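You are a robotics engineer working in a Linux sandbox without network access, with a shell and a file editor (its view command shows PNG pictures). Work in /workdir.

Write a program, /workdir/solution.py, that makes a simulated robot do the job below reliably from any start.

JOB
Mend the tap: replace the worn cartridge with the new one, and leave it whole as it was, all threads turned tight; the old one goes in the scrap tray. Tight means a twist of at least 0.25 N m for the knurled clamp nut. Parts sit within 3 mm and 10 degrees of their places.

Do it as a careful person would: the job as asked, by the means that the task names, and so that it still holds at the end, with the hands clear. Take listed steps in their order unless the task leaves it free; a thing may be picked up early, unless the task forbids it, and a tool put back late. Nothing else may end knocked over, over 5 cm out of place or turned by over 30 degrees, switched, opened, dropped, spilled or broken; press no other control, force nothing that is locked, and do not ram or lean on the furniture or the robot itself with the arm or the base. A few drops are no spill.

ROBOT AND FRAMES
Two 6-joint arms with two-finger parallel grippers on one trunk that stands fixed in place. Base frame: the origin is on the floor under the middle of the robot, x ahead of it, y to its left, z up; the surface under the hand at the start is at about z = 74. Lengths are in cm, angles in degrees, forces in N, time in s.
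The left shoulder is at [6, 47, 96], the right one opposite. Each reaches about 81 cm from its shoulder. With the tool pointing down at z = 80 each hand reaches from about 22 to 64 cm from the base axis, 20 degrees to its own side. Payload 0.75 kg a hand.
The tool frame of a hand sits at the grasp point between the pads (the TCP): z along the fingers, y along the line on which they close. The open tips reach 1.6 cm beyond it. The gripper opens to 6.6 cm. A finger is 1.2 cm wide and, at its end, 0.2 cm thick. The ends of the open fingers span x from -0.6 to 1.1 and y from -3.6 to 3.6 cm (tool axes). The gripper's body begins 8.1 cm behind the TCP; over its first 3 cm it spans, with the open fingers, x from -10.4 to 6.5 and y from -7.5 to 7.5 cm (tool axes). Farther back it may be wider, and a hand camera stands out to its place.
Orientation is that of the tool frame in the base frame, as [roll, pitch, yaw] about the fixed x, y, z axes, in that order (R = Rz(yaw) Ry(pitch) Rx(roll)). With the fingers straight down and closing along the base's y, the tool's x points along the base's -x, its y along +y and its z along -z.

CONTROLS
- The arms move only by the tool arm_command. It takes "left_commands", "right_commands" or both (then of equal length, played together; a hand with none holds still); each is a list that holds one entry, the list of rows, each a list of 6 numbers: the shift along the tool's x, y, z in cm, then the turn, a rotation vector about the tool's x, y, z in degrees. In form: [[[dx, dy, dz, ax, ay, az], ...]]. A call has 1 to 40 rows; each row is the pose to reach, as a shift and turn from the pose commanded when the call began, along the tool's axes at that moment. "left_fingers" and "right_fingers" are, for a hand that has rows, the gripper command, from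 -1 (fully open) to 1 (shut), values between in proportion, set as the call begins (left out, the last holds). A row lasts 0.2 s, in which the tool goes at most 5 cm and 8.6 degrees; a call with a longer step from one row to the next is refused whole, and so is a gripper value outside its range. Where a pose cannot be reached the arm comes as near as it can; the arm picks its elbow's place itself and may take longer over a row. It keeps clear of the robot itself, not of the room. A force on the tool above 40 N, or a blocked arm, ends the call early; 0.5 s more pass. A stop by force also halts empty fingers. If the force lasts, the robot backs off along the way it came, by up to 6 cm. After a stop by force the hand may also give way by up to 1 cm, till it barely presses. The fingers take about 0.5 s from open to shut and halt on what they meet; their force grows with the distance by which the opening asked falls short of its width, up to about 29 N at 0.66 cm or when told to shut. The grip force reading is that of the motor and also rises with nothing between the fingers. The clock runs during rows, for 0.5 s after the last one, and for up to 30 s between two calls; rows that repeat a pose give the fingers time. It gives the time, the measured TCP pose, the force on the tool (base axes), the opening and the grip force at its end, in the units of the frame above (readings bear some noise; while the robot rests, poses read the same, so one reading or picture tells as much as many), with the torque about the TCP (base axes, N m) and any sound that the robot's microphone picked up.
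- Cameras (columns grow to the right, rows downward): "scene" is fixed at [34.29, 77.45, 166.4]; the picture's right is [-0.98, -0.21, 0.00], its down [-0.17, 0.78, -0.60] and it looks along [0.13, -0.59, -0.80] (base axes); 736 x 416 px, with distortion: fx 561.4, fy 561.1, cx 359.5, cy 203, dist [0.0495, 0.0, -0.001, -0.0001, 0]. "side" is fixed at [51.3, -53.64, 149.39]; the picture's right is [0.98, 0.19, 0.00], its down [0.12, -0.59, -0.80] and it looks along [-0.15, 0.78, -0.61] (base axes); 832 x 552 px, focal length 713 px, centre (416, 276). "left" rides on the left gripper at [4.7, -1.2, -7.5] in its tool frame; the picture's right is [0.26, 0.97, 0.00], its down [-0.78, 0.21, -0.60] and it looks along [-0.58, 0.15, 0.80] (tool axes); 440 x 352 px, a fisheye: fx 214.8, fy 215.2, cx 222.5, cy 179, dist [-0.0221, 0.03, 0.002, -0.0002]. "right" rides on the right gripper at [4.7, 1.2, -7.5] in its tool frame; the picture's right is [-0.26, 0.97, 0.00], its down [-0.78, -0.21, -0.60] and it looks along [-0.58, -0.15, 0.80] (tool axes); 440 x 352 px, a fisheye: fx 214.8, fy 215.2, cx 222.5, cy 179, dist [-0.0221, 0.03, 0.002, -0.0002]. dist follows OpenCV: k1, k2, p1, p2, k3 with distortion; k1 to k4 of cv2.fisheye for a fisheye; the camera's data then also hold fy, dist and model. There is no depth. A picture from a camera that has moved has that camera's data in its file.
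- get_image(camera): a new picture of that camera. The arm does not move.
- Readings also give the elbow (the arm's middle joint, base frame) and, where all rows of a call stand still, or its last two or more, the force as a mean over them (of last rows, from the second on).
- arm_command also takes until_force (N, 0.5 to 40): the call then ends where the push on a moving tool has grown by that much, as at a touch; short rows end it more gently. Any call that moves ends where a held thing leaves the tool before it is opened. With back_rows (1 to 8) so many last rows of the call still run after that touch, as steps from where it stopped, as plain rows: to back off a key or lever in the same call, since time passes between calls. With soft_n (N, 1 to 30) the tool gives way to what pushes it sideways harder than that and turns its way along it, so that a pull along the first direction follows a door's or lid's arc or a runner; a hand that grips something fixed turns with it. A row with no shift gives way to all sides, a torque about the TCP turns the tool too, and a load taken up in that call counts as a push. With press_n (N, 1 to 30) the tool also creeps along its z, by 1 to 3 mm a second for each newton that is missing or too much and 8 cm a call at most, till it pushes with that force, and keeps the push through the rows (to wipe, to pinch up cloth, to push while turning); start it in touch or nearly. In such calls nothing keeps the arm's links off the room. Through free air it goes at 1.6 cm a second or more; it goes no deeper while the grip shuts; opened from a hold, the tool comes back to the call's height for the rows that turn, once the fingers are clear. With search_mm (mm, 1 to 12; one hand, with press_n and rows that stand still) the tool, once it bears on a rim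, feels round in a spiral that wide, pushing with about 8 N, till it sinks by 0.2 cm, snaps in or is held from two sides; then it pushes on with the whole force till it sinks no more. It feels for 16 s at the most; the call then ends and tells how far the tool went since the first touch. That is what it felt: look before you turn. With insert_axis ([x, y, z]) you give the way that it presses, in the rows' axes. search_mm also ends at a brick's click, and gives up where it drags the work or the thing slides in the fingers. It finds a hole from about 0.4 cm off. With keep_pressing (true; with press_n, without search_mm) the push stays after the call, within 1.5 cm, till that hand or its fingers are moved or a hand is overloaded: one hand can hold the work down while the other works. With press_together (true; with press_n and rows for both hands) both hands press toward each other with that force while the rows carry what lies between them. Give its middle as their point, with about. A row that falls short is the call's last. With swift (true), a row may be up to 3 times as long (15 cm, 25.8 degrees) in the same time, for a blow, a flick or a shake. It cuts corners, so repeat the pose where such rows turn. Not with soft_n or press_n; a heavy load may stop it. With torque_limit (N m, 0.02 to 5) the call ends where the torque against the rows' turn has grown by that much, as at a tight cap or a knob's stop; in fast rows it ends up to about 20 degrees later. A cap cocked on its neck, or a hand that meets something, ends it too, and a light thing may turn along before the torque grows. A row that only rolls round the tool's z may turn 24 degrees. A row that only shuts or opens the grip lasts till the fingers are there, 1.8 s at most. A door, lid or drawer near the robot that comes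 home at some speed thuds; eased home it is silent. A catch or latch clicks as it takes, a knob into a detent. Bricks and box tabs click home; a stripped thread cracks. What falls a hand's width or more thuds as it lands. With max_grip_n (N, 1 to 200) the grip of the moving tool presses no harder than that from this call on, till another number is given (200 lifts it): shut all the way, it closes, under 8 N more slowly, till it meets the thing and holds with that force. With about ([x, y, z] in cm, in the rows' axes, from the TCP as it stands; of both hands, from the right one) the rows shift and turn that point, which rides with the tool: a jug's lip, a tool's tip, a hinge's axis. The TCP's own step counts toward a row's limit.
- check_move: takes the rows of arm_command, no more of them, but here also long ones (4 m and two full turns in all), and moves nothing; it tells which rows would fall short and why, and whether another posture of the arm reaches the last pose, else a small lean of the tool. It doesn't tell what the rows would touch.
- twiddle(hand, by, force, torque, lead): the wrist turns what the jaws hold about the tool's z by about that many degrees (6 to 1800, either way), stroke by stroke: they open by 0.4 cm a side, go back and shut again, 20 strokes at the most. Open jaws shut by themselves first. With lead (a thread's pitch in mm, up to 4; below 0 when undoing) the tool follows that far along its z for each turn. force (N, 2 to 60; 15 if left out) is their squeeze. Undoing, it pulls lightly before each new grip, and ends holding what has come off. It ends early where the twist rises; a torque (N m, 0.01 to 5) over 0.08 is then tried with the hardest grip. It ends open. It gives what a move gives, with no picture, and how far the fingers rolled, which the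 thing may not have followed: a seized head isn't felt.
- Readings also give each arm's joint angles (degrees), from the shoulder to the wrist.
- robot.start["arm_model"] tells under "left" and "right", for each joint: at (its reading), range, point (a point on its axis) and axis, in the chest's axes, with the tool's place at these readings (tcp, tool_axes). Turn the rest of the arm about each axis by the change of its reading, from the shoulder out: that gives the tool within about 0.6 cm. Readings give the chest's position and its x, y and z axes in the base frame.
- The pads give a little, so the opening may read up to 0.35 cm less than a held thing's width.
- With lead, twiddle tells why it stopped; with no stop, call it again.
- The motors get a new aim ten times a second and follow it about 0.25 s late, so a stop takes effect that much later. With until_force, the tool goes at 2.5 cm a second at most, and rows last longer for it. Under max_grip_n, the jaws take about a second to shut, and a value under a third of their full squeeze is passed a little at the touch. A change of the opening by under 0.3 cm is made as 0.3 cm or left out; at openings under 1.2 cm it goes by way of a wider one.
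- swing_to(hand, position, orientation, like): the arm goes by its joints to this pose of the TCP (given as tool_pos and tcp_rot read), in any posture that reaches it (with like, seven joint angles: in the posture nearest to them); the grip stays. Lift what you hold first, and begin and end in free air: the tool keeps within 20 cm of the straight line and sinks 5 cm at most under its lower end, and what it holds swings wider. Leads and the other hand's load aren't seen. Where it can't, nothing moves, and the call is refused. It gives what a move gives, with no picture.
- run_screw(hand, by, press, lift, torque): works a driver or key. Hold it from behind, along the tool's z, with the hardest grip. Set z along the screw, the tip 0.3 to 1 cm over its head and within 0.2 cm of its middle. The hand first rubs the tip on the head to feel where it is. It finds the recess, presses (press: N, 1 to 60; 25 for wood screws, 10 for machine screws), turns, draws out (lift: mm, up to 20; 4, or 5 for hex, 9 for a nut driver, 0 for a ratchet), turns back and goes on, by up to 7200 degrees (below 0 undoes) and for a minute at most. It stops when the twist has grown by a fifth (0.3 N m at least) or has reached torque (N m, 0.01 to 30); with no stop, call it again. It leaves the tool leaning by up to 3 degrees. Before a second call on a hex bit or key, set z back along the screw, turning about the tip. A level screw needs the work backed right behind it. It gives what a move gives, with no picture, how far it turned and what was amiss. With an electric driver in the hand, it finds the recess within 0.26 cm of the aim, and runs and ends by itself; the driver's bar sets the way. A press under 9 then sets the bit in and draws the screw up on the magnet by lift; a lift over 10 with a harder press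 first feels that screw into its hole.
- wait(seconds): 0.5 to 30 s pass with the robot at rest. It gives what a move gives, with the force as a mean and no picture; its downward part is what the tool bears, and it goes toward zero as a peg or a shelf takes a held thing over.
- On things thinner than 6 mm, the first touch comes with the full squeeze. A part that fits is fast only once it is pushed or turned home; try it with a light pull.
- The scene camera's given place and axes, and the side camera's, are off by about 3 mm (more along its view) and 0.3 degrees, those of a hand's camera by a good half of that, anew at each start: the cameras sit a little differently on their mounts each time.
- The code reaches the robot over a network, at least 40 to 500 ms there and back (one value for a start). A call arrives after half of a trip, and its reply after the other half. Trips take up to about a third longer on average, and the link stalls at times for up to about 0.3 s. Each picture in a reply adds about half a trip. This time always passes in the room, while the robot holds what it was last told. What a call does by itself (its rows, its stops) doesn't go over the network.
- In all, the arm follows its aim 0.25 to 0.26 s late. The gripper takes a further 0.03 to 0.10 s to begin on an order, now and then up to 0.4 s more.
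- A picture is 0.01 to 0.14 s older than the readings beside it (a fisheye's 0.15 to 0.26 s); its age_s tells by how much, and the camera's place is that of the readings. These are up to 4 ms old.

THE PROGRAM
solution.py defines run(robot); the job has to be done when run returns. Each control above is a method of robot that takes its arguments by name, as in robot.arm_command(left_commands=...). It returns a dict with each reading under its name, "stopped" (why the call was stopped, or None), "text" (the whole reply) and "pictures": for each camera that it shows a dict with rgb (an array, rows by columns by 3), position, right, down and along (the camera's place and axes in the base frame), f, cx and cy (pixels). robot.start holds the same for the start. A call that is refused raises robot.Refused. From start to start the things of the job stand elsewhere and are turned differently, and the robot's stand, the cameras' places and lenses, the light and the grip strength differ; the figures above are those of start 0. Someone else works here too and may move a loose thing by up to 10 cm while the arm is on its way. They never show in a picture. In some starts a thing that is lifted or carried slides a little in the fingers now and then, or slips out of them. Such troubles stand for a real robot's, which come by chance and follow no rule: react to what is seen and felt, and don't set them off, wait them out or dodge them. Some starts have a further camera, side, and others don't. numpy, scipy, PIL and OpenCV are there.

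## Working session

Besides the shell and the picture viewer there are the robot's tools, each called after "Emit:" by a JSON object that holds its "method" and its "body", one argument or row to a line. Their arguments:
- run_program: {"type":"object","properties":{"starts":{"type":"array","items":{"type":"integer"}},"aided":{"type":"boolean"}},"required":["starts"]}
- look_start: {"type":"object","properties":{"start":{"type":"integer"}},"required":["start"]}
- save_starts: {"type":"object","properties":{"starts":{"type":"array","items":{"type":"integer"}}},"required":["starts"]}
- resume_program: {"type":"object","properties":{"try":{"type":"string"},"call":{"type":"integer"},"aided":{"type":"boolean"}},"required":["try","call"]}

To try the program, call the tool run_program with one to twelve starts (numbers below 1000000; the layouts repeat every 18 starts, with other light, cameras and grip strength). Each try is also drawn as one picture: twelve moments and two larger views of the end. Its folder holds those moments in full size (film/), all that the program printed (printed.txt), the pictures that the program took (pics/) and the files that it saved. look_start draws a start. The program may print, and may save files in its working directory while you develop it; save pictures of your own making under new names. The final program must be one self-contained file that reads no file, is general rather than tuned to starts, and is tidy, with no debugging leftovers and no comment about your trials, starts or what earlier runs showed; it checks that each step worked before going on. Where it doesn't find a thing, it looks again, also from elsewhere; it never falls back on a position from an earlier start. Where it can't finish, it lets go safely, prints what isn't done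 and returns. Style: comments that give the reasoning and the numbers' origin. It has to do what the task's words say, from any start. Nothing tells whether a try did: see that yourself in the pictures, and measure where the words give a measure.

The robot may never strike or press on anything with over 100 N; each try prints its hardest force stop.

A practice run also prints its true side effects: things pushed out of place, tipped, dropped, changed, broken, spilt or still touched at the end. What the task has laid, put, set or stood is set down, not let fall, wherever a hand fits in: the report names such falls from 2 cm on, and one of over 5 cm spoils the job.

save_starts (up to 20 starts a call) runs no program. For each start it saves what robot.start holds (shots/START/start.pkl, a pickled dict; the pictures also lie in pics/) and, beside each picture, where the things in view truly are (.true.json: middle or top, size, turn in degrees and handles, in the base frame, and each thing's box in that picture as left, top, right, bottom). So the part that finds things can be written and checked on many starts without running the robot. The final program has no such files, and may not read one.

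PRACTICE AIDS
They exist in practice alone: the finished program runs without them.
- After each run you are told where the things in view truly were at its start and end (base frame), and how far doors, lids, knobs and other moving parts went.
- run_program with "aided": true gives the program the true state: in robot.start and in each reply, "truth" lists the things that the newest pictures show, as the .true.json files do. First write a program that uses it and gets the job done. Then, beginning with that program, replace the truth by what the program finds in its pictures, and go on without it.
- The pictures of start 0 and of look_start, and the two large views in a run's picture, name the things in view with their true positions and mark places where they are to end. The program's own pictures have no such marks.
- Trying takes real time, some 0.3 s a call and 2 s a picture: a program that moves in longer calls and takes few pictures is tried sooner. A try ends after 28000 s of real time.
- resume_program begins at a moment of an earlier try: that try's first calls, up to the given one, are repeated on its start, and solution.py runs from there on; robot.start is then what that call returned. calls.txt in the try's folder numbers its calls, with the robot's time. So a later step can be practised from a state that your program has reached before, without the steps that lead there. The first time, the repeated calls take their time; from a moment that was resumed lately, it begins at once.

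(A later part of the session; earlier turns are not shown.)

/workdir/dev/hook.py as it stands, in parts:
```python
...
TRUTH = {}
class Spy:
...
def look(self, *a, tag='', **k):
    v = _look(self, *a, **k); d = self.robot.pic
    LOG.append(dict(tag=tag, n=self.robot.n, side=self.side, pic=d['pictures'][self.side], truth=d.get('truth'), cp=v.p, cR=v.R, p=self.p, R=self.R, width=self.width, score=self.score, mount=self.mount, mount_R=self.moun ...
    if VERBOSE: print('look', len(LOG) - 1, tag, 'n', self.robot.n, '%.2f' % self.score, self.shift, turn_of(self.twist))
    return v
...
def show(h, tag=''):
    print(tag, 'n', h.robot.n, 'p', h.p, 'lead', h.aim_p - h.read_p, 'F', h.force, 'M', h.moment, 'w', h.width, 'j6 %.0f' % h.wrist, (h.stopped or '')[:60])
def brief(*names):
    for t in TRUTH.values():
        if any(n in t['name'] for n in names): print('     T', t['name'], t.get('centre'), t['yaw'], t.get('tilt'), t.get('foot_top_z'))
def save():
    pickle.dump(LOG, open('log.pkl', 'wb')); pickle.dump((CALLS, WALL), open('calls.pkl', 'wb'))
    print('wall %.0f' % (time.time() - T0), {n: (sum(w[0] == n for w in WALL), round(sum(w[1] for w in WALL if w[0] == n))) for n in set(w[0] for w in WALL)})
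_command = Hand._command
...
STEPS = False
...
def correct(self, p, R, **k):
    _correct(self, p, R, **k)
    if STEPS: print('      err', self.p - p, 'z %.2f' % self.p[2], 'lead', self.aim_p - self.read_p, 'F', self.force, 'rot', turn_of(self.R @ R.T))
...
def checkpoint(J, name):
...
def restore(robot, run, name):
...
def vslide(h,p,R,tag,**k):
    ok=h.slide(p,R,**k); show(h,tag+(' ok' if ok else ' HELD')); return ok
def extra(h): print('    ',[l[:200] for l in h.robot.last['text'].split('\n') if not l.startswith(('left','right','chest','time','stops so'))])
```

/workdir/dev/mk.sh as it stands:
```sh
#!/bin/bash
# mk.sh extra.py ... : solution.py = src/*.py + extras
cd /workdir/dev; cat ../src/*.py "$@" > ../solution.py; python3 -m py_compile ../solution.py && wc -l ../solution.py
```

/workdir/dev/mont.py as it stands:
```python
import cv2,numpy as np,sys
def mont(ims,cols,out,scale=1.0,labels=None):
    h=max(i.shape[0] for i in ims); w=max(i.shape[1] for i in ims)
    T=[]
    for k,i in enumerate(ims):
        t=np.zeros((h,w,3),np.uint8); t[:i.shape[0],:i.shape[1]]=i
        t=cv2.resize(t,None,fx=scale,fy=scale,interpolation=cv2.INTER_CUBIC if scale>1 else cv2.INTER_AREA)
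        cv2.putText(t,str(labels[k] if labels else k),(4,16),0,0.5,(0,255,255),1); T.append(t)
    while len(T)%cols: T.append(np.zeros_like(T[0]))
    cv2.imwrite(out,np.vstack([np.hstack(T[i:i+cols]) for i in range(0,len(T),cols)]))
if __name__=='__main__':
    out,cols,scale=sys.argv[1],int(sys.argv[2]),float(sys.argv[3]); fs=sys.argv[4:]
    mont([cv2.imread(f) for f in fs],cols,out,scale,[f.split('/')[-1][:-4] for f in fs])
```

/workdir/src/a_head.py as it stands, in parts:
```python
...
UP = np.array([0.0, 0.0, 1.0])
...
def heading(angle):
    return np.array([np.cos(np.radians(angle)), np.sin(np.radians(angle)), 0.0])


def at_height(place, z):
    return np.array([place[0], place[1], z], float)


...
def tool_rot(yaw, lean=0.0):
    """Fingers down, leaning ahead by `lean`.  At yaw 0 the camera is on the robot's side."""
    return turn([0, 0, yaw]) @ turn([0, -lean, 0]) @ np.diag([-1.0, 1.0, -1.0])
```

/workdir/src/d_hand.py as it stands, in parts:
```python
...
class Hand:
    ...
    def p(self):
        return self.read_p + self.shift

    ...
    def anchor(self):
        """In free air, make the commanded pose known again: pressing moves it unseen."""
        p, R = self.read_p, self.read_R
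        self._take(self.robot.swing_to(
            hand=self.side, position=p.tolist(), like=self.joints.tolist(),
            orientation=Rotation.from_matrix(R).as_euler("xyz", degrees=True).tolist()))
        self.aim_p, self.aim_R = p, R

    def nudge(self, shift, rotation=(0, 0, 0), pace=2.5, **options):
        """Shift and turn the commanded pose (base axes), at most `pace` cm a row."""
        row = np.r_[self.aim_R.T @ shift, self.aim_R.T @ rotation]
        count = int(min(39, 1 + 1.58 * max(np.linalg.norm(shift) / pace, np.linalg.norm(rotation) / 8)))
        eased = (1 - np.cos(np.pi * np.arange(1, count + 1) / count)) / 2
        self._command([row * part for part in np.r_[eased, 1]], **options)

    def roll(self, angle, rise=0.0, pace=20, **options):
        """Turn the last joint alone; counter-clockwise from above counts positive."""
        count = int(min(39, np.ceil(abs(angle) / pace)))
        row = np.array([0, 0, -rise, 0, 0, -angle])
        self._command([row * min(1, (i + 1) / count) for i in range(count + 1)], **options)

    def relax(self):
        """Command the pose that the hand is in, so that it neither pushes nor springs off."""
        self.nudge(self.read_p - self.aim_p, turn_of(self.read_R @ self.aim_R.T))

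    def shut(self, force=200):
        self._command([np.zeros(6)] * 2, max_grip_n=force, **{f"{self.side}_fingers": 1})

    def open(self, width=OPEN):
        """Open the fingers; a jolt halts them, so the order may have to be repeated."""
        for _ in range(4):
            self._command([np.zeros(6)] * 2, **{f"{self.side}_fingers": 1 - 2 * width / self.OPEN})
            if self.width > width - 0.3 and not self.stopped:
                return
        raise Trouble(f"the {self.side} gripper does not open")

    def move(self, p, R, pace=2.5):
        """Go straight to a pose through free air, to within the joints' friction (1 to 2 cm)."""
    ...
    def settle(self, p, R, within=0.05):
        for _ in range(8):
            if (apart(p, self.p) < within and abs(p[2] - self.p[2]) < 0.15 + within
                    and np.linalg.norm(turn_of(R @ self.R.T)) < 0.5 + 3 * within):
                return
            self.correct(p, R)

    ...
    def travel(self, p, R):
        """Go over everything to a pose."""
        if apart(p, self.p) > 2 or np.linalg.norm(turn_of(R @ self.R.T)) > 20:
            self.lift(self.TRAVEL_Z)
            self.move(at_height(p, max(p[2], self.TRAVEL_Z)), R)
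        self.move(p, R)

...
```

```bash
cd /workdir; for r in 012 013 014; do echo == $r; cut -c1-180 runs/$r*/printed.txt | grep -v "^look" | head -50; done; cd dev; python3 -c "
import pickle,glob
for r in ('011','012','013','014','016','017'):
    L=pickle.load(open(glob.glob('../runs/'+r+'*')[0]+'/log.pkl','rb')); print(r,[(i,l['tag']) for i,l in enumerate(L)])
"
```

```text
== 012
wall 686 {'get_image': (1, 1), 'arm_command': (6, 12)}
Traceback (most recent call last):
  File "solution.py", line 784, in run
    Q=tool_rot(yaw); h.travel(at_height(n-Q@h.mount,z),Q); h.look(tag='above')
                     ~~~~~~~~^^^^^^^^^^^^^^^^^^^^^^^^^^^^
  File "solution.py", line 541, in travel
    self.move(at_height(p, max(p[2], self.TRAVEL_Z)), R)
    ~~~~~~~~~^^^^^^^^^^^^^^^^^^^^^^^^^^^^^^^^^^^^^^^^^^^
  File "solution.py", line 519, in move
    raise Trouble(f"the {self.side} arm did not get through")
<run_path>.Trouble: the left arm did not get through
== 013
down ok n 341 p [42.08  5.31 79.09] lead [-0.18 -0.11 -0.25] F [-3.9  5.2  0.2] M [-0.08 -0.08  0.02] w 6.58 j6 -112 
 n 344 p [42.16  5.4  79.07] lead [-0.08 -0.05  0.  ] F [-0.1  0.4  0.9] M [-0.11 -0.07  0.02] w 2.06 j6 -112 
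     T new cartridge [42.0, 5.5, 77.7] 105.0 0 [74.0, 81.3]
     T new cartridge [49.1, 20.0, 92.2] -91.0 1 [88.5, 95.9]
      err [-0.   -0.05  0.21] z 93.42 lead [0.03 0.06 0.21] F [ 4.5 -2.8  1.2] rot [ 0.09 -0.12 -0.17]
      err [0.06 0.   0.16] z 93.28 lead [-0.03  0.06  0.05] F [ 4.3 -2.8  0.6] rot [-0.21 -0.11  0.13]
      err [ 0.04  0.03 -0.01] z 92.97 lead [-0.07  0.02  0.06] F [ 3.2 -2.5  0.6] rot [-0.21 -0.11  0.13]
      err [-0.04  0.04  0.1 ] z 92.77 lead [-0.03 -0.02 -0.04] F [ 2.9 -2.   0.9] rot [-0.21 -0.01  0.13]
      err [-0.05  0.09  0.23] z 92.70 lead [ 0.03 -0.11 -0.27] F [-3.6  2.5 -0.2] rot [-0.01  0.09  0.12]
      err [0.09 0.04 0.07] z 92.47 lead [-0.06 -0.16 -0.34] F [ 2.2 -0.8  2.1] rot [-0.21 -0.41  0.14]
      err [-0.16  0.11 -0.23] z 92.05 lead [ 0.1  -0.27 -0.11] F [-5.9  3.8 -1.9] rot [ 0.49  0.58 -0.09]
a ok n 358 p [49.36 19.91 92.05] lead [ 0.1  -0.27 -0.11] F [-5.9  3.8 -1.9] M [-0.05 -0.12 -0.02] w 2.06 j6 34 
     T new cartridge [48.8, 20.2, 90.7] -91.0 1 [87.0, 94.4]
      err [ 0.19 -0.18  0.2 ] z 91.93 lead [-0.09 -0.1  -0.31] F [ 1.5 -0.2  0.9] rot [-0.25 -0.53 -0.08]
      err [-0.   -0.09  0.05] z 91.68 lead [-0.09 -0.01 -0.36] F [ 2.5 -1.7  1. ] rot [-0.15 -0.03 -0.1 ]
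      err [-0.03 -0.05  0.1 ] z 91.48 lead [-0.06  0.04 -0.46] F [-0.3 -0.7  0. ] rot [ 0.05  0.07 -0.1 ]
      err [-0.05 -0.08  0.13] z 91.31 lead [-0.01  0.11 -0.59] F [ 1.  -0.9  5.3] rot [-0.05 -0.03 -0.2 ]
      err [-0.06 -0.09  0.28] z 91.29 lead [ 0.05  0.2  -0.87] F [-0.2  0.1  9.7] rot [-0.05 -0.03  0.1 ]
b HELD n 364 p [49.46 19.71 91.29] lead [ 0.05  0.2  -0.87] F [-0.2  0.1  9.7] M [0.09 0.17 0.01] w 2.06 j6 35 
     T new cartridge [48.9, 19.9, 89.9] -90.0 1 [86.3, 93.6]
CHECKPOINT in 365
wall 74 {'arm_command': (33, 61), 'get_image': (7, 9)}
== 014
 n 333 p [41.96  4.99 79.28] lead [-0.4 -0.  -0.5] F [-0.6  0.8  1.1] M [ 0.09 -0.01 -0.03] w 6.58 j6 -112 
 n 335 p [41.98  5.07 79.29] lead [-0.02 -0.08 -0.01] F [-5.8  5.6  0.5] M [-0.13 -0.07  0.03] w 2.06 j6 -112 
     T new cartridge [48.8, 19.9, 93.4] -91.0 1 [89.7, 97.0]
94 n 341 p [49.56 19.69 93.65] lead [0.11 0.11 0.35] F [ 3.1 -1.9 -0.5] M [ 0.03 -0.05  0.02] w 2.06 j6 34 
93 n 342 p [49.83 19.81 93.59] lead [-0.06  0.1  -0.24] F [ 1.9 -1.2  1.2] M [0.1  0.04 0.02] w 2.06 j6 34 
92 n 343 p [49.76 19.83 92.23] lead [-0.15  0.07 -0.48] F [-1.  -0.8  0.9] M [ 0.02 -0.04 -0.03] w 2.06 j6 34 
   STOP 344 stopped in row 2 (left hand): it sank and bears again, or is held from two sides; the commanded pose is now the measured one
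search 4.1s n 344 p [49.64 19.79 89.92] lead [0. 0. 0.] F [ 0.5 -0.8  1.1] M [-0.02  0.28  0.  ] w 2.06 j6 34 stopped in row 2 (left hand): it sank and bears again, or is
     ['the left tool went since the first touch: [0.02, 0.03, -1.58]', 'stopped in row 2 (left hand): it sank and bears again, or is held from two sides; the commanded pose is now 
     T new cartridge [48.9, 20.0, 88.4] -90.0 0 [84.7, 92.0]
     T new cartridge [48.9, 20.0, 88.4] -90.0 0 [84.7, 92.0]
regrip n 349 p [49.74 19.85 89.37] lead [-0.26 -0.09 -0.67] F [-0.4  0.3  7. ] M [ 0.06 -0.01  0.07] w 3.36 j6 34 
   STOP 350 stopped in row 6 (left hand): the held thing left the tool; the commanded pose is now the measured one
pulled n 350 p [49.27 19.82 90.16] lead [0. 0. 0.] F [-0.5  0.3  0.6] M [-0.23 -0.11  0.03] w 2.09 j6 34 stopped in row 6 (left hand): the held thing left the tool; 
     ['stopped in row 6 (left hand): the held thing left the tool; the commanded pose is now the measured one']
     T new cartridge [48.7, 20.0, 88.3] -91.0 3 [84.6, 92.1]
94 n 353 p [49.58 19.63 93.77] lead [-0.06 -0.08  0.23] F [ 5.5 -4.2  1. ] M [0.02 0.11 0.  ] w 2.06 j6 34 
93 n 354 p [49.63 19.57 93.41] lead [-0.17 -0.11 -0.18] F [ 3.2 -1.6  0.3] M [ 0.    0.1  -0.02] w 2.06 j6 34 
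92 n 355 p [49.58 19.51 92.4 ] lead [-0.23 -0.07 -0.58] F [ 2.  -1.8  9.1] M [ 0.02  0.29 -0.03] w 2.06 j6 34 
   STOP 356 stopped in row 2 (left hand): it sank and bears again, or is held from two sides; the commanded pose is now the measured one
search 11.4s n 356 p [48.96 19.86 90.78] lead [0. 0. 0.] F [-2.9  2.6 -2.7] M [-0.03 -0.21  0.02] w 2.06 j6 38 stopped in row 2 (left hand): it sank and bears again, or is
     ['the left tool went since the first touch: [-0.6, 0.33, -1.61]', 'stopped in row 2 (left hand): it sank and bears again, or is held from two sides; the commanded pose is now 
     T new cartridge [48.6, 20.0, 88.6] -88.0 5 [84.8, 92.4]
     T new cartridge [48.6, 20.0, 88.6] -88.0 5 [84.8, 92.4]
regrip n 361 p [49.48 19.87 89.56] lead [ 0.09 -0.09 -0.89] F [-6.8  3.5  7.3] M [ 0.12  0.14 -0.06] w 2.06 j6 34 
pulled n 362 p [49.43 19.78 94.32] lead [ 0.15 -0.16  1.35] F [ 0.1 -0.8 -2.5] M [-0.05 -0.09  0.02] w 2.06 j6 34 
     []
     T new cartridge [48.8, 20.0, 93.0] -88.0 1 [89.3, 96.7]
94 n 365 p [49.29 20.04 93.29] lead [-0.07 -0.14  0.71] F [ 7.4 -5.   0.5] M [0.04 0.14 0.02] w 2.06 j6 34 
93 n 366 p [49.18 19.91 92.84] lead [-0.03 -0.14  0.87] F [ 7.8 -5.6  0.3] M [0.01 0.14 0.02] w 2.06 j6 34 
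92 n 367 p [49.2  19.91 92.37] lead [-0.01 -0.15  0.51] F [ 6.3 -4.3 -0.2] M [0.01 0.15 0.  ] w 2.06 j6 34 
   STOP 368 stopped in row 2 (left hand): it sank and bears again, or is held from two sides; the commanded pose is now the measured one
search 5.5s n 368 p [49.3  19.86 89.82] lead [0. 0. 0.] F [-3.1  1.4 -2. ] M [-0.01 -0.18 -0.02] w 2.06 j6 34 stopped in row 2 (left hand): it sank and bears again, or is
     ['the left tool went since the first touch: [0.02, 0.0, -1.32]', 'stopped in row 2 (left hand): it sank and bears again, or is held from two sides; the commanded pose is now t
     T new cartridge [48.8, 20.1, 88.5] -88.0 3 [84.8, 92.3]
     T new cartridge [48.8, 20.1, 88.5] -88.0 3 [84.8, 92.3]
regrip n 373 p [49.56 20.07 89.6 ] lead [-0.07 -0.31 -0.9 ] F [-7.6  5.3  8.3] M [0.02 0.12 0.03] w 2.75 j6 34 
pulled n 374 p [49.45 19.88 94.33] lead [ 0.1  -0.27  1.37] F [ 0.7 -0.3 -3.3] M [-0.02 -0.14 -0.01] w 2.7 j6 34 
     []
     T new cartridge [48.8, 19.7, 93.1] -88.0 3 [89.3, 96.9]
94 n 377 p [49.46 19.81 93.21] lead [ 0.06 -0.01  0.79] F [ 8.7 -5.6  0.2] M [0.09 0.07 0.01] w 2.7 j6 34 
93 n 378 p [49.6  19.89 92.93] lead [-0.02 -0.09  0.86] F [ 7.6 -5.  -0.4] M [ 0.02  0.11 -0.01] w 2.7 j6 34 
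92 n 379 p [49.41 19.82 92.08] lead [ 0.09 -0.11  0.77] F [ 8.4 -5.8 -1.4] M [0.08 0.09 0.02] w 2.7 j6 34 
   STOP 380 stopped in row 2 (left hand): it sank and bears again, or is held from two sides; the commanded pose is now the measured one
search 9.1s n 380 p [49.42 20.13 89.55] lead [0. 0. 0.] F [-3.9  1.6 -0.8] M [-0.04 -0.2   0.  ] w 2.7 j6 35 stopped in row 2 (left hand): it sank and bears again, or is
     ['the left tool went since the first touch: [-0.04, 0.33, -1.78]', 'stopped in row 2 (left hand): it sank and bears again, or is held from two sides; the commanded pose is now
     T new cartridge [48.8, 20.0, 88.4] -87.0 1 [84.7, 92.1]
wall 155 {'arm_command': (44, 136), 'get_image': (12, 13)}
011 [(0, ''), (1, ''), (2, ''), (3, ''), (4, ''), (5, 'lever over'), (6, 'lever near'), (7, 'lever grip'), (8, 'lever up'), (9, 'lever hover'), (10, 'lever free'), (11, 'lever left'), (12, 'shroud over'), (13, 'shroud near'), (14, 'shroud grip'), (15, 'shroud up'), (16, 'shroud hover'), (17, 'shroud free'), (18, 'shroud left'), (19, 'nut over'), (20, 'nut near'), (21, 'nut rolled'), (22, 'nut grip'), (23, 'nut up'), (24, 'nut hover'), (25, 'nut free'), (26, 'nut left'), (27, 'ring over'), (28, 'ring near'), (29, 'ring grip'), (30, 'ring up'), (31, 'ring hover'), (32, 'ring free'), (33, 'ring left'), (34, 'worn over'), (35, 'worn near'), (36, 'worn grip'), (37, 'worn up'), (38, 'worn hover'), (39, 'worn free'), (40, 'worn left'), (41, 'seat'), (42, 'seat'), (43, 'seat'), (44, 'seat'), (45, 'new')]
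012 [(0, 'above')]
013 [(0, 'above'), (1, 'near'), (2, 'pre'), (3, 'grip'), (4, 'over'), (5, 'rim'), (6, 'in')]
014 [(0, ''), (1, 'over'), (2, 'searched'), (3, 'let go'), (4, 'pulled'), (5, 'searched'), (6, 'let go'), (7, 'pulled'), (8, 'searched'), (9, 'let go'), (10, 'pulled'), (11, 'searched')]
016 [(0, ''), (1, 'over'), (2, 'searched'), (3, 'more'), (4, 'wiggle'), (5, 'let go'), (6, 'pulled'), (7, 'searched'), (8, 'more'), (9, 'wiggle'), (10, 'let go'), (11, 'pulled'), (12, 'searched'), (13, 'let go'), (14, 'ring hover'), (15, 'ring over'), (16, 'ring above'), (17, 'ring on'), (18, 'ring done'), (19, 'nut hover'), (20, 'nut over'), (21, 'nut above'), (22, 'nut on'), (23, 'nut free'), (24, 'stroke'), (25, 'tight'), (26, 'shroud hover'), (27, 'shroud over'), (28, 'shroud above'), (29, 'shroud on'), (30, 'shroud done'), (31, 'lever hover'), (32, 'lever over'), (33, 'lever above'), (34, 'lever on'), (35, 'lever done')]
017 [(0, ''), (1, 'over'), (2, 'searched'), (3, 'more'), (4, 'done')]
```

```bash
cd /workdir/dev; python3 - <<'E'
import pickle,glob,cv2,numpy as np
from mont import mont
ims=[];lab=[]
for r,idx in (('013',(1,2,3,4)),('014',(2,3)),('016',(2,4)),('017',(2,3,4)),('011',(36,))):
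    L=pickle.load(open(glob.glob('../runs/'+r+'*')[0]+'/log.pkl','rb'))
    for i in idx:
        ims.append(np.ascontiguousarray(L[i]['pic']['rgb'][60:240,140:320,::-1])); lab.append(f"{r} {i} {L[i]['tag']}")
mont(ims,4,'/workdir/v/a.png',2.4,lab)
E
```

```text
(no output)
```

View /workdir/v/a.png

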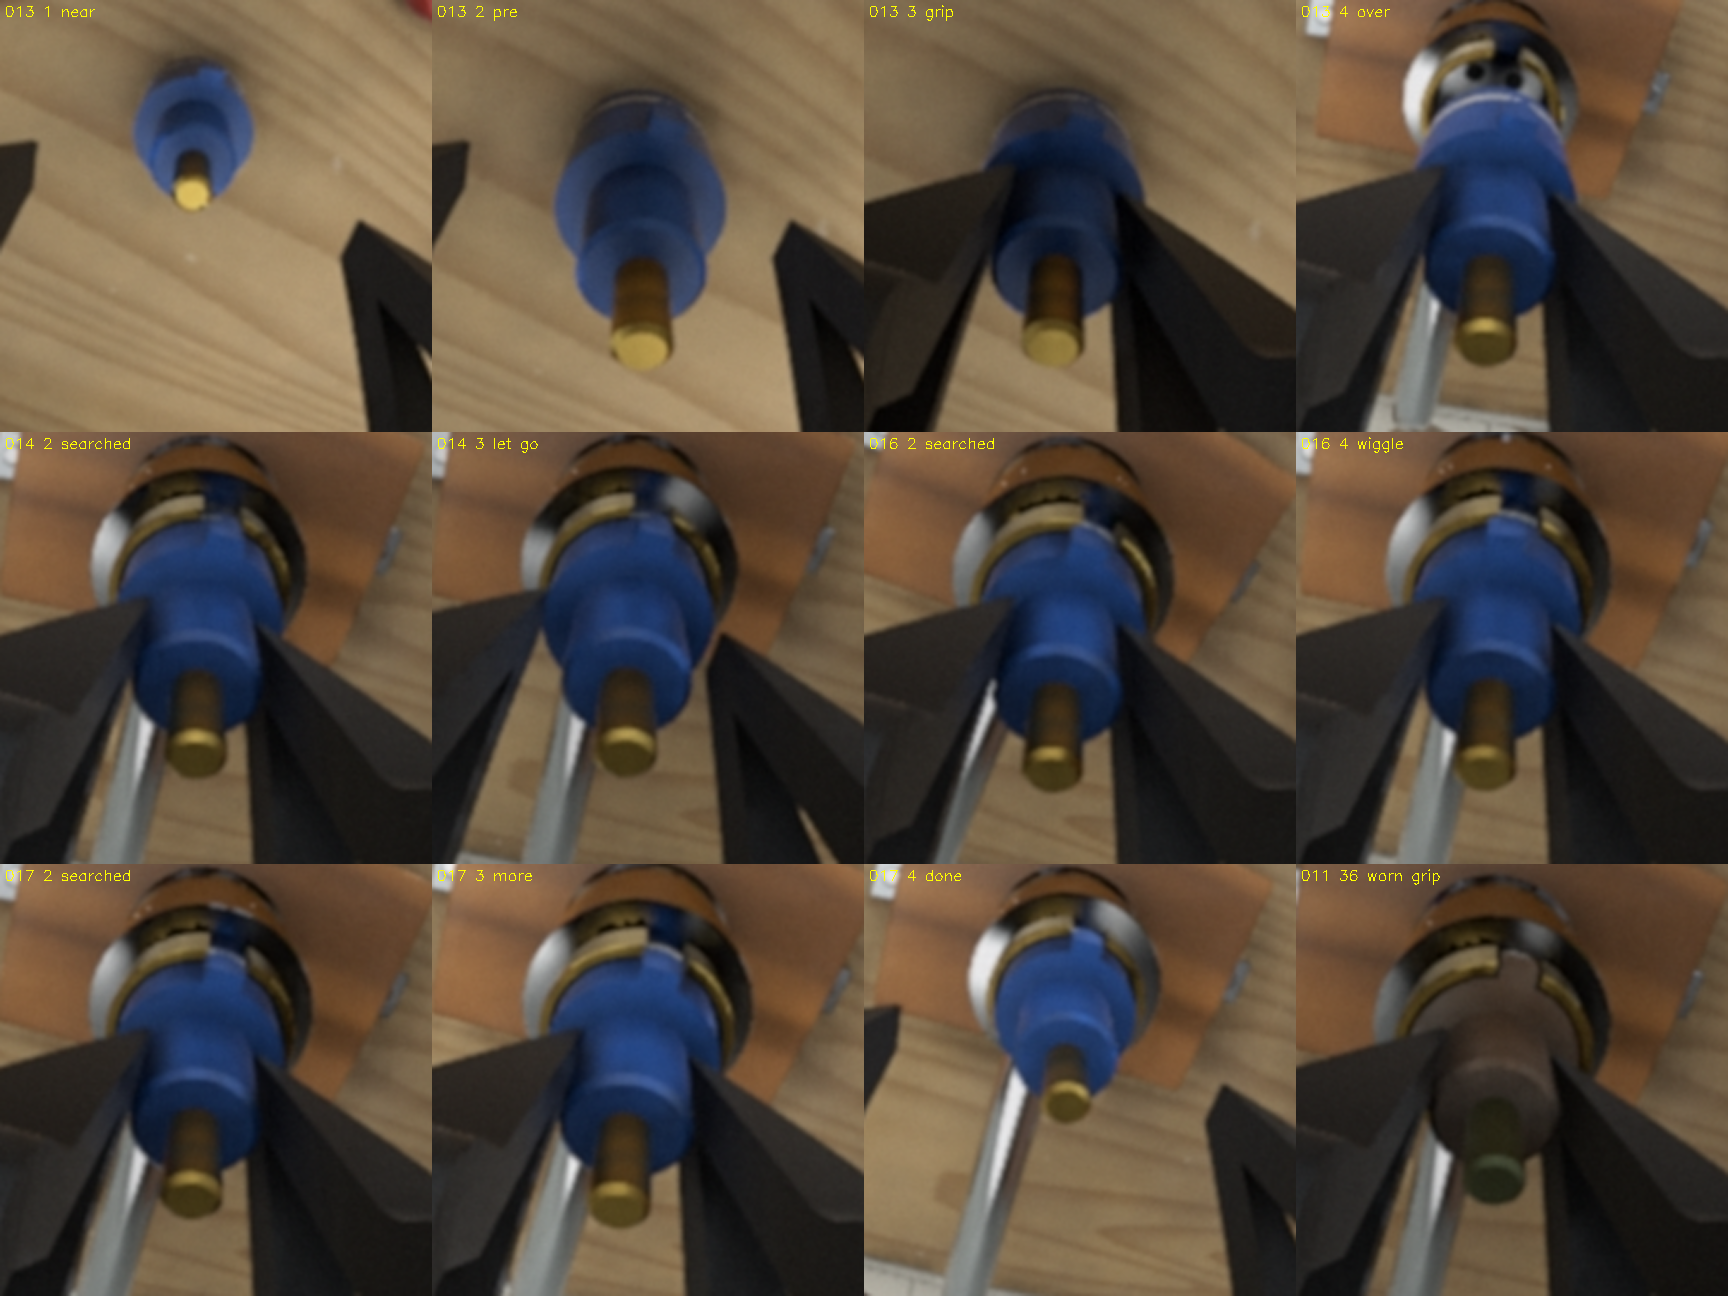

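```bash
cd /workdir/dev; cat > e14.py <<'E'
def run(robot):
  global STEPS,VERBOSE
  VERBOSE=False
  robot=Spy(robot)
  try:
    J=restore(robot,'011','apart'); h=J.left; tap=J.tap; R=tool_rot(0); X=np.array([0.2,0,0]); OFF=tap-[49,20,0]
    n=np.array([42.28,5.0,0]); Rn=tool_rot(-164)
    h.travel(at_height(n,88),Rn); h.look()
    g=n-0.2*Rn[:,0]
    h.move(at_height(g,81.5),Rn); h.correct(at_height(g,80.5),Rn); h.correct(at_height(g,79.5),Rn); h.relax(); h.shut()
    h.travel(at_height(tap+X,96),R); h.look(tag='over'); brief('new')
    def press(tag,rows=None,**k):
        t0=robot.last['time_s']; h._command([np.zeros(6)]*2 if rows is None else rows,**k); show(h,tag+' %.1fs'%(robot.last['time_s']-t0))
        if not h.stopped: extra(h)
        h.aim_p,h.aim_R=h.read_p,h.read_R
    def away():
        h.open(); show(h,'open'); h.nudge(UP*(96-h.p[2])); show(h,'up'); h.anchor()
    def st(tag,name='new'): h.look(tag=tag); brief(name); return TRUTH['new cartridge']
    t=tap+X; Q=R
    h.move(at_height(t,94),Q); h.correct(at_height(t,93),Q); h.correct(at_height(t,92.2),Q); show(h,'92')
    press('search',press_n=6,search_mm=4); T=st('searched')
    h.roll(10); show(h,'roll'); T=st('rolled')
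    for i in range(4):
        if T['yaw']==-90: break
        h.roll(-90-T['yaw']); show(h,'roll'); T=st('rolled')
    for f,k in((12,{}),(20,{}),(28,dict(soft_n=3)),(30,{})):
        if T['foot_top_z'][0]<83.45: break
        press('press %d'%f,[np.zeros(6)]*12,press_n=f,**k); T=st('pressed')
    away(); T=st('done')
    if T['foot_top_z'][0]>83.45:
        h.shut(); h.move(at_height(t,94.5),R); h.correct(at_height(t,93.6),R); h.look()
        press('stem',[np.zeros(6)]*25,press_n=25); T=st('stem'); h.nudge(UP*(97-h.p[2])); h.anchor(); h.open()
    assert T['foot_top_z'][0]<83.45
    checkpoint(J,'seated')
    def back(name,spot,zs,ztouch,force=200):
        s=np.array([*spot,0])+X
        h.travel(at_height(s,zs+6),R); h.look(tag=name+' hover'); h.move(at_height(s,zs+2),R); vslide(h,at_height(s,zs),R,'down',step=.7); h.relax(); h.shut(force); show(h,'grip')
        h.travel(at_height(tap+X,96),R); h.look(tag=name+' over'); brief(name)
        T=[t for k,t in TRUTH.items() if name in k][0]; c=np.array(T['centre'])+OFF-(3.6*heading(T['yaw']+90) if name=='lever' else 0); t=tap+h.p-c; print('inhand',c-h.p)
        h.move(at_height(t,ztouch+2.2),R); h.correct(at_height(t,ztouch+1.2),R); h.correct(at_height(t,ztouch+.4),R); show(h,'above'); h.look(tag=name+' above'); brief(name)
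        vslide(h,at_height(t,{'ring':88.3,'nut':88.2,'shroud':87.8,'lever':90.8}[name]),R,'in',step=.5); h.look(tag=name+' in'); brief(name,'new')
        if h.p[2]>{'ring':88.3,'nut':88.2,'shroud':87.8,'lever':90.8}[name]+.45:
            press('search',press_n=6,search_mm=3); h.look(tag=name+' on'); brief(name,'new')
    back('ring',(41.72,47.95),75.9,90.6,15); away(); h.look(tag='ring done'); brief('ring'); assert TRUTH['pressure ring']['centre'][2]<87.25
    back('nut',(31.85,47.7),76.4,90.0)
    h.open(); h.look(tag='nut free'); brief('nut'); assert TRUTH['knurled clamp nut']['centre'][2]<87.6
    h.settle(at_height(tap,88.3),R,.1); h.roll(160-h.wrist)
    for i in range(7):
        h.shut(); w=h.wrist; h.roll(-320,rise=-.13,torque_limit=0.25,pace=15); show(h,'stroke %.0f'%(h.wrist-w)); h.look(tag='stroke'); brief('nut')
        if h.stopped:
            for j in range(5): h.roll(-1); show(h,'  more')
            h.look(tag='tight'); brief('nut'); break
        h.open(); h.roll(160-h.wrist)
    away(); checkpoint(J,'nut')
    back('shroud',(33.85,36.95),76.9,91.2); away(); h.look(tag='shroud done'); brief('shroud')
    back('lever',(44.0,36.8),76.15,92.8); press('lever home',[np.zeros(6)]*10,press_n=15); away(); h.look(tag='lever done'); brief('lever','shroud','nut','ring','new')
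  finally: save()
E
./mk.sh hook.py e14.py
```

```text
842 ../solution.py
```

Emit:
{"method": "resume_program", "body": {
  "try": "011_start14",
  "call": 325,
  "aided": true
}}

```text
start 14: the program ran to its end; ended at 761 s after 198 calls; force stops 0; side effects: none; picture: runs/018_start14/film.png
truly, at the start (base frame, cm): new cartridge middle [42.0, 5.2, 77.6], turned 106.0 degrees; chrome shroud middle [49.0, 20.0, 87.0], turned -90.0 degrees; tap lever middle [52.6, 20.0, 90.2], turned -90.0 degrees; mixer scrap top [56.3, 1.4, 74.4], turned -34.0 degrees; scrap tray middle [56.3, 1.4, 75.2], turned -34.0 degrees
truly, at the end (base frame, cm): pressure ring middle [49.0, 19.9, 87.1], turned -92.0 degrees; knurled clamp nut middle [49.0, 20.0, 86.8], turned 56.0 degrees; chrome shroud middle [49.0, 20.0, 87.1], turned -90.0 degrees; tap lever middle [52.5, 19.9, 90.3], turned -91.0 degrees; worn cartridge middle [33.8, 22.0, 77.6], turned -91.0 degrees; mixer scrap top [56.3, 1.4, 74.4], turned -34.0 degrees; scrap tray middle [56.3, 1.4, 75.2], turned -34.0 degrees; leaflet middle [85.9, 16.8, 87.3], turned -90.0 degrees
01 -0.11 -0.01] w 6.61 j6 -24 
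CHECKPOINT nut 457
down ok n 465 p [34.09 37.01 76.9 ] lead [0.04 0.04 0.04] F [ 1.3 -0.1  2.7] M [0.04 0.09 0.02] w 6.61 j6 21 
grip n 467 p [34.04 37.   76.79] lead [0.05 0.01 0.11] F [0.  0.  2.8] M [ 0.   -0.03  0.  ] w 5.39 j6 21 
     T chrome shroud [48.7, 20.8, 94.3] -91.0 0 [92.4, 96.2]
inhand [-0.17 -0.03 73.3 ]
above n 474 p [49.42 19.85 91.66] lead [ 0.04 -0.27  0.39] F [-0.1  0.6  0.4] M [0.02 0.16 0.02] w 5.39 j6 34 
     T chrome shroud [49.0, 20.0, 90.9] -90.0 1 [89.0, 92.8]
in ok n 484 p [49.48 19.84 87.82] lead [ 0.07 -0.17  0.2 ] F [-3.5  2.3  3.5] M [-0.1  -0.02  0.04] w 5.39 j6 35 
     T new cartridge [48.9, 20.0, 86.9] -93.0 0 [83.3, 90.6]
     T chrome shroud [49.0, 20.0, 87.1] -90.0 1 [85.2, 89.0]
open n 486 p [49.48 19.92 87.78] lead [ 0.05 -0.22  0.19] F [ 0.2 -1.3 -0.1] M [ 0.04  0.09 -0.01] w 6.61 j6 35 
up n 487 p [49.38 19.88 93.93] lead [ 0.15 -0.18  2.26] F [-0.9 -0.4 -3.4] M [ 0.   -0.12  0.01] w 6.61 j6 34 
     T chrome shroud [49.0, 20.0, 87.1] -90.0 0 [85.2, 89.0]
down ok n 497 p [44.23 36.82 76.12] lead [ 0.46 -0.09  0.39] F [-2.2  0.6  2.1] M [ 0.03  0.1  -0.03] w 6.61 j6 17 
grip n 499 p [44.04 36.92 75.84] lead [ 0.19 -0.1   0.28] F [ 1.  -0.4  4.5] M [-0.08  0.12 -0.03] w 4.06 j6 17 
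     T tap lever [52.6, 20.3, 94.6] -92.0 1 [93.2, 96.0]
inhand [ 0.11 -0.02 73.37]
above n 506 p [49.09 19.88 92.66] lead [ 0.03 -0.2   1.16] F [ 4.8 -2.7  0.8] M [ 0.05  0.14 -0.02] w 4.06 j6 35 
     T tap lever [52.5, 20.0, 92.1] -91.0 0 [90.8, 93.5]
in HELD n 517 p [49.23 19.82 90.84] lead [ 0.16 -0.09  0.02] F [ 0.3 -0.1  8.6] M [0.11 0.13 0.03] w 4.06 j6 34 
     T new cartridge [48.9, 20.0, 86.9] -93.0 0 [83.3, 90.6]
     T tap lever [52.6, 19.9, 90.3] -92.0 0 [89.0, 91.7]
lever home 3.2s n 519 p [49.23 19.77 90.83] lead [ 0.14 -0.06  0.06] F [-3.6  0.6 16. ] M [0.07 0.12 0.05] w 4.06 j6 34 
     []
open n 520 p [49.23 19.79 89.98] lead [ 0.   -0.02  0.85] F [-1.2  0.   0.9] M [ 0.    0.07 -0.01] w 6.58 j6 34 
up n 521 p [48.98 19.92 94.3 ] lead [ 0.25 -0.15  2.55] F [-0.7  0.7 -3. ] M [-0.07 -0.1   0.  ] w 6.58 j6 34 
     T new cartridge [48.9, 20.0, 86.9] -93.0 0 [83.3, 90.6]
     T chrome shroud [49.0, 20.0, 87.1] -90.0 0 [85.2, 89.0]
     T tap lever [52.5, 19.9, 90.3] -91.0 0 [89.0, 91.6]
     T knurled clamp nut [49.0, 20.0, 86.8] 56.0 0 [85.5, 88.1]
     T pressure ring [49.0, 19.9, 87.1] -92.0 0 [86.6, 87.6]
wall 571 {'get_image': (38, 43), 'arm_command': (155, 505), 'swing_to': (5, 5)}
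```

```bash
cd /workdir; cut -c1-200 runs/018*/printed.txt | head -120
```

```text
     T new cartridge [48.8, 19.8, 93.0] -91.0 0 [89.3, 96.7]
92 n 343 p [49.6  19.89 92.39] lead [-0.11 -0.03  0.15] F [ 5.1 -3.2  1.3] M [0.09 0.11 0.  ] w 2.06 j6 34 
search 19.0s n 344 p [49.39 19.9  89.95] lead [ 0.1  -0.04  2.59] F [ 3.7 -2.6 -0.4] M [-0.26 -0.24  0.  ] w 2.06 j6 35 
     ['the left tool went since the first touch: [-0.09, 0.05, -0.46]']
     T new cartridge [48.8, 20.1, 88.0] -90.0 2 [84.3, 91.8]
roll n 346 p [49.27 19.9  89.94] lead [0.14 0.01 0.01] F [ 1.2 -1.   2.1] M [-0.13 -0.15 -0.23] w 2.06 j6 43 
     T new cartridge [48.7, 20.0, 88.0] -87.0 3 [84.3, 91.8]
roll n 348 p [49.24 19.9  89.93] lead [0.15 0.01 0.02] F [ 1.4 -1.   2.1] M [-0.15 -0.18  0.21] w 2.06 j6 43 
     T new cartridge [48.7, 20.0, 88.0] -87.0 3 [84.3, 91.8]
roll n 350 p [49.24 19.9  89.94] lead [0.15 0.01 0.02] F [ 0.5 -1.4  1.2] M [-0.1  -0.19  0.35] w 2.06 j6 41 
     T new cartridge [48.7, 20.0, 88.0] -89.0 3 [84.2, 91.8]
roll n 352 p [49.28 19.9  89.94] lead [0.13 0.02 0.02] F [ 0.6 -1.   0.4] M [-0.2  -0.27  0.4 ] w 2.06 j6 40 
     T new cartridge [48.7, 20.0, 88.0] -90.0 3 [84.3, 91.8]
press 12 3.4s n 354 p [49.29 19.9  89.89] lead [0.11 0.02 0.07] F [ 0.5 -1.1 13.4] M [0.   0.19 0.18] w 2.06 j6 39 
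     []
     T new cartridge [48.7, 20.0, 88.0] -91.0 3 [84.2, 91.7]
press 20 3.5s n 356 p [49.54 19.88 89.33] lead [-0.25  0.02  0.56] F [-1.1  0.4 19.9] M [0.13 0.25 0.04] w 2.06 j6 38 
     []
     T new cartridge [48.9, 20.1, 87.7] -93.0 2 [84.0, 91.4]
press 28 3.5s n 358 p [49.54 19.84 88.52] lead [-0.03  0.06  0.81] F [-7.4  4.2 29. ] M [0.2  0.27 0.07] w 2.06 j6 38 
     []
     T new cartridge [48.9, 20.0, 87.0] -93.0 1 [83.3, 90.7]
open n 360 p [49.29 18.17 88.38] lead [0.24 1.66 0.15] F [ 3.7 -7.  19.9] M [ 0.51  0.05 -0.09] w 6.41 j6 37 
up n 361 p [49.15 20.31 91.86] lead [0. 0. 0.] F [ 0.5  0.7 -3.2] M [-0.1  -0.06 -0.02] w 6.58 j6 37 
     T new cartridge [48.8, 20.1, 87.0] -93.0 2 [83.3, 90.7]
CHECKPOINT seated 363
down ok n 371 p [41.82 47.89 75.93] lead [ 0.22 -0.16  0.1 ] F [-0.1  0.2  1.8] M [0.02 0.17 0.01] w 6.58 j6 1 
grip n 373 p [41.66 47.89 75.72] lead [0.16 0.   0.21] F [0.5 0.  3.9] M [-0.09  0.06  0.03] w 3.68 j6 1 
     T pressure ring [48.8, 20.3, 94.0] -93.0 1 [93.5, 94.6]
inhand [-0.18 -0.05 72.79]
above n 380 p [49.47 19.79 90.99] lead [ 0.15 -0.06  0.47] F [ 1.6 -0.7  1.8] M [0.09 0.08 0.  ] w 3.68 j6 34 
     T pressure ring [49.0, 20.0, 89.7] -92.0 0 [89.1, 90.2]
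in HELD n 383 p [49.47 19.85 90.48] lead [ 0.2  -0.03  0.06] F [-0.1  0.7  8.2] M [0.08 0.27 0.04] w 3.68 j6 34 
     T new cartridge [48.8, 20.1, 87.0] -93.0 2 [83.3, 90.7]
     T pressure ring [49.0, 20.0, 89.2] -92.0 0 [88.7, 89.8]
   STOP 385 stopped in row 2 (left hand): it sank and bears again, or is held from two sides; the commanded pose is now the measured one
search 6.6s n 385 p [49.49 19.79 88.27] lead [0. 0. 0.] F [-3.   2.5 -0.4] M [-0.04 -0.16  0.02] w 3.68 j6 34 stopped in row 2 (left hand): it sank and bears again, or is
     T new cartridge [48.9, 20.0, 87.0] -93.0 0 [83.3, 90.6]
     T pressure ring [49.1, 20.0, 87.1] -91.0 0 [86.6, 87.6]
open n 387 p [49.52 19.88 88.23] lead [-0.03 -0.07  0.01] F [ 1.4 -1.3  1.1] M [-0.02  0.07  0.  ] w 6.58 j6 34 
up n 388 p [49.38 19.94 94.62] lead [ 0.11 -0.13  1.39] F [ 0.2  0.3 -3. ] M [-0.03 -0.08  0.  ] w 6.58 j6 34 
     T pressure ring [49.1, 20.0, 87.1] -91.0 0 [86.6, 87.6]
down ok n 398 p [32.05 47.7  76.38] lead [-0.03 -0.01  0.05] F [0.9 0.5 1.7] M [0.01 0.12 0.02] w 6.58 j6 1 
grip n 400 p [31.94 47.68 76.28] lead [0.11 0.02 0.1 ] F [-1.7  0.1  2.7] M [-0.06 -0.17 -0.02] w 4.87 j6 1 
     T knurled clamp nut [48.5, 20.4, 94.2] 64.0 1 [92.9, 95.6]
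inhand [-0.29 -0.02 73.05]
above n 407 p [49.67 19.78 90.41] lead [-0.02 -0.23  0.39] F [ 1.3 -0.9  1.2] M [ 0.09  0.05 -0.02] w 4.87 j6 34 
     T knurled clamp nut [49.1, 19.9, 89.5] 65.0 1 [88.1, 90.8]
in HELD n 413 p [49.59 19.85 88.29] lead [ 0.18 -0.1   0.39] F [ 0.9 -1.  10.9] M [ 0.28  0.29 -0.02] w 4.87 j6 34 
     T new cartridge [48.9, 20.0, 87.0] -93.0 0 [83.3, 90.6]
     T knurled clamp nut [49.0, 20.0, 87.4] 65.0 0 [86.1, 88.7]
     T knurled clamp nut [49.0, 20.0, 87.4] 65.0 0 [86.1, 88.7]
stroke -320 n 427 p [49.44 19.81 88.13] lead [ 0.22 -0.29  0.72] F [-0.5  0.4  1.7] M [0.22 0.08 0.06] w 4.87 j6 -160 
     T knurled clamp nut [49.0, 20.0, 87.2] 105.0 0 [85.9, 88.5]
stroke -319 n 432 p [49.45 19.88 87.99] lead [ 0.17 -0.3   0.77] F [ 0.4 -0.2 -0.5] M [ 0.52 -0.08  0.03] w 4.84 j6 -160 
     T knurled clamp nut [49.0, 20.0, 87.1] 145.0 0 [85.8, 88.4]
stroke -320 n 437 p [49.36 19.87 87.78] lead [ 0.27 -0.29  0.84] F [ 1.1 -1.4  4.1] M [0.52 0.   0.04] w 4.84 j6 -160 
     T knurled clamp nut [49.0, 20.0, 87.0] -174.0 0 [85.7, 88.3]
stroke -319 n 442 p [49.43 19.87 87.65] lead [ 0.22 -0.26  0.85] F [0.  0.4 0.7] M [0.23 0.06 0.07] w 4.87 j6 -160 
     T knurled clamp nut [49.0, 20.0, 86.8] -130.0 0 [85.5, 88.1]
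   STOP 447 stopped in row 14 (left hand): the torque grew by the amount asked; the commanded pose is now the measured one
stroke -182 n 447 p [49.35 19.95 87.55] lead [0. 0. 0.] F [-1.2  2.4  0.4] M [-0.08 -0.21 -0.53] w 4.87 j6 -22 stopped in row 14 (left hand): the torque grew by the amount
     T knurled clamp nut [49.0, 20.0, 86.8] 55.0 0 [85.5, 88.1]
  more n 449 p [49.36 19.79 87.58] lead [0. 0. 0.] F [1.7 0.  1. ] M [-0.23  0.28 -0.43] w 4.84 j6 -22 
  more n 450 p [49.36 19.79 87.58] lead [0. 0. 0.] F [-1.1  1.3  0.7] M [-0.13 -0.28 -0.29] w 4.84 j6 -22 
  more n 451 p [49.36 19.79 87.58] lead [0. 0. 0.] F [-3.2  2.1 -0.4] M [-0.01 -0.28 -0.07] w 4.84 j6 -22 
  more n 452 p [49.36 19.79 87.58] lead [0. 0. 0.] F [-1.6  1.2 -0.1] M [-0.01 -0.33  0.06] w 4.84 j6 -22 
  more n 453 p [49.36 19.79 87.58] lead [0. 0. 0.] F [-2.3  1.2  0.5] M [ 0.11 -0.46  0.23] w 4.84 j6 -22 
     T knurled clamp nut [49.0, 20.0, 86.8] 56.0 0 [85.5, 88.1]
open n 455 p [49.33 19.78 87.59] lead [ 0.03 -0.02  0.  ] F [-1.7  1.6 -0.2] M [-0.07 -0.13  0.  ] w 6.61 j6 -23 
up n 456 p [49.17 19.84 94.79] lead [ 0.19 -0.08  1.21] F [ 1.   0.4 -2.4] M [-0.01 -0.11 -0.01] w 6.61 j6 -24 
CHECKPOINT nut 457
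down ok n 465 p [34.09 37.01 76.9 ] lead [0.04 0.04 0.04] F [ 1.3 -0.1  2.7] M [0.04 0.09 0.02] w 6.61 j6 21 
grip n 467 p [34.04 37.   76.79] lead [0.05 0.01 0.11] F [0.  0.  2.8] M [ 0.   -0.03  0.  ] w 5.39 j6 21 
     T chrome shroud [48.7, 20.8, 94.3] -91.0 0 [92.4, 96.2]
inhand [-0.17 -0.03 73.3 ]
above n 474 p [49.42 19.85 91.66] lead [ 0.04 -0.27  0.39] F [-0.1  0.6  0.4] M [0.02 0.16 0.02] w 5.39 j6 34 
     T chrome shroud [49.0, 20.0, 90.9] -90.0 1 [89.0, 92.8]
in ok n 484 p [49.48 19.84 87.82] lead [ 0.07 -0.17  0.2 ] F [-3.5  2.3  3.5] M [-0.1  -0.02  0.04] w 5.39 j6 35 
     T new cartridge [48.9, 20.0, 86.9] -93.0 0 [83.3, 90.6]
     T chrome shroud [49.0, 20.0, 87.1] -90.0 1 [85.2, 89.0]
open n 486 p [49.48 19.92 87.78] lead [ 0.05 -0.22  0.19] F [ 0.2 -1.3 -0.1] M [ 0.04  0.09 -0.01] w 6.61 j6 35 
up n 487 p [49.38 19.88 93.93] lead [ 0.15 -0.18  2.26] F [-0.9 -0.4 -3.4] M [ 0.   -0.12  0.01] w 6.61 j6 34 
     T chrome shroud [49.0, 20.0, 87.1] -90.0 0 [85.2, 89.0]
down ok n 497 p [44.23 36.82 76.12] lead [ 0.46 -0.09  0.39] F [-2.2  0.6  2.1] M [ 0.03  0.1  -0.03] w 6.61 j6 17 
grip n 499 p [44.04 36.92 75.84] lead [ 0.19 -0.1   0.28] F [ 1.  -0.4  4.5] M [-0.08  0.12 -0.03] w 4.06 j6 17 
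     T tap lever [52.6, 20.3, 94.6] -92.0 1 [93.2, 96.0]
inhand [ 0.11 -0.02 73.37]
above n 506 p [49.09 19.88 92.66] lead [ 0.03 -0.2   1.16] F [ 4.8 -2.7  0.8] M [ 0.05  0.14 -0.02] w 4.06 j6 35 
     T tap lever [52.5, 20.0, 92.1] -91.0 0 [90.8, 93.5]
in HELD n 517 p [49.23 19.82 90.84] lead [ 0.16 -0.09  0.02] F [ 0.3 -0.1  8.6] M [0.11 0.13 0.03] w 4.06 j6 34 
     T new cartridge [48.9, 20.0, 86.9] -93.0 0 [83.3, 90.6]
     T tap lever [52.6, 19.9, 90.3] -92.0 0 [89.0, 91.7]
lever home 3.2s n 519 p [49.23 19.77 90.83] lead [ 0.14 -0.06  0.06] F [-3.6  0.6 16. ] M [0.07 0.12 0.05] w 4.06 j6 34 
     []
open n 520 p [49.23 19.79 89.98] lead [ 0.   -0.02  0.85] F [-1.2  0.   0.9] M [ 0.    0.07 -0.01] w 6.58 j6 34 
up n 521 p [48.98 19.92 94.3 ] lead [ 0.25 -0.15  2.55] F [-0.7  0.7 -3. ] M [-0.07 -0.1   0.  ] w 6.58 j6 34 
     T new cartridge [48.9, 20.0, 86.9] -93.0 0 [83.3, 90.6]
     T chrome shroud [49.0, 20.0, 87.1] -90.0 0 [85.2, 89.0]
     T tap lever [52.5, 19.9, 90.3] -91.0 0 [89.0, 91.6]
     T knurled clamp nut [49.0, 20.0, 86.8] 56.0 0 [85.5, 88.1]
     T pressure ring [49.0, 19.9, 87.1] -92.0 0 [86.6, 87.6]
wall 571 {'get_image': (38, 43), 'arm_command': (155, 505), 'swing_to': (5, 5)}
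```

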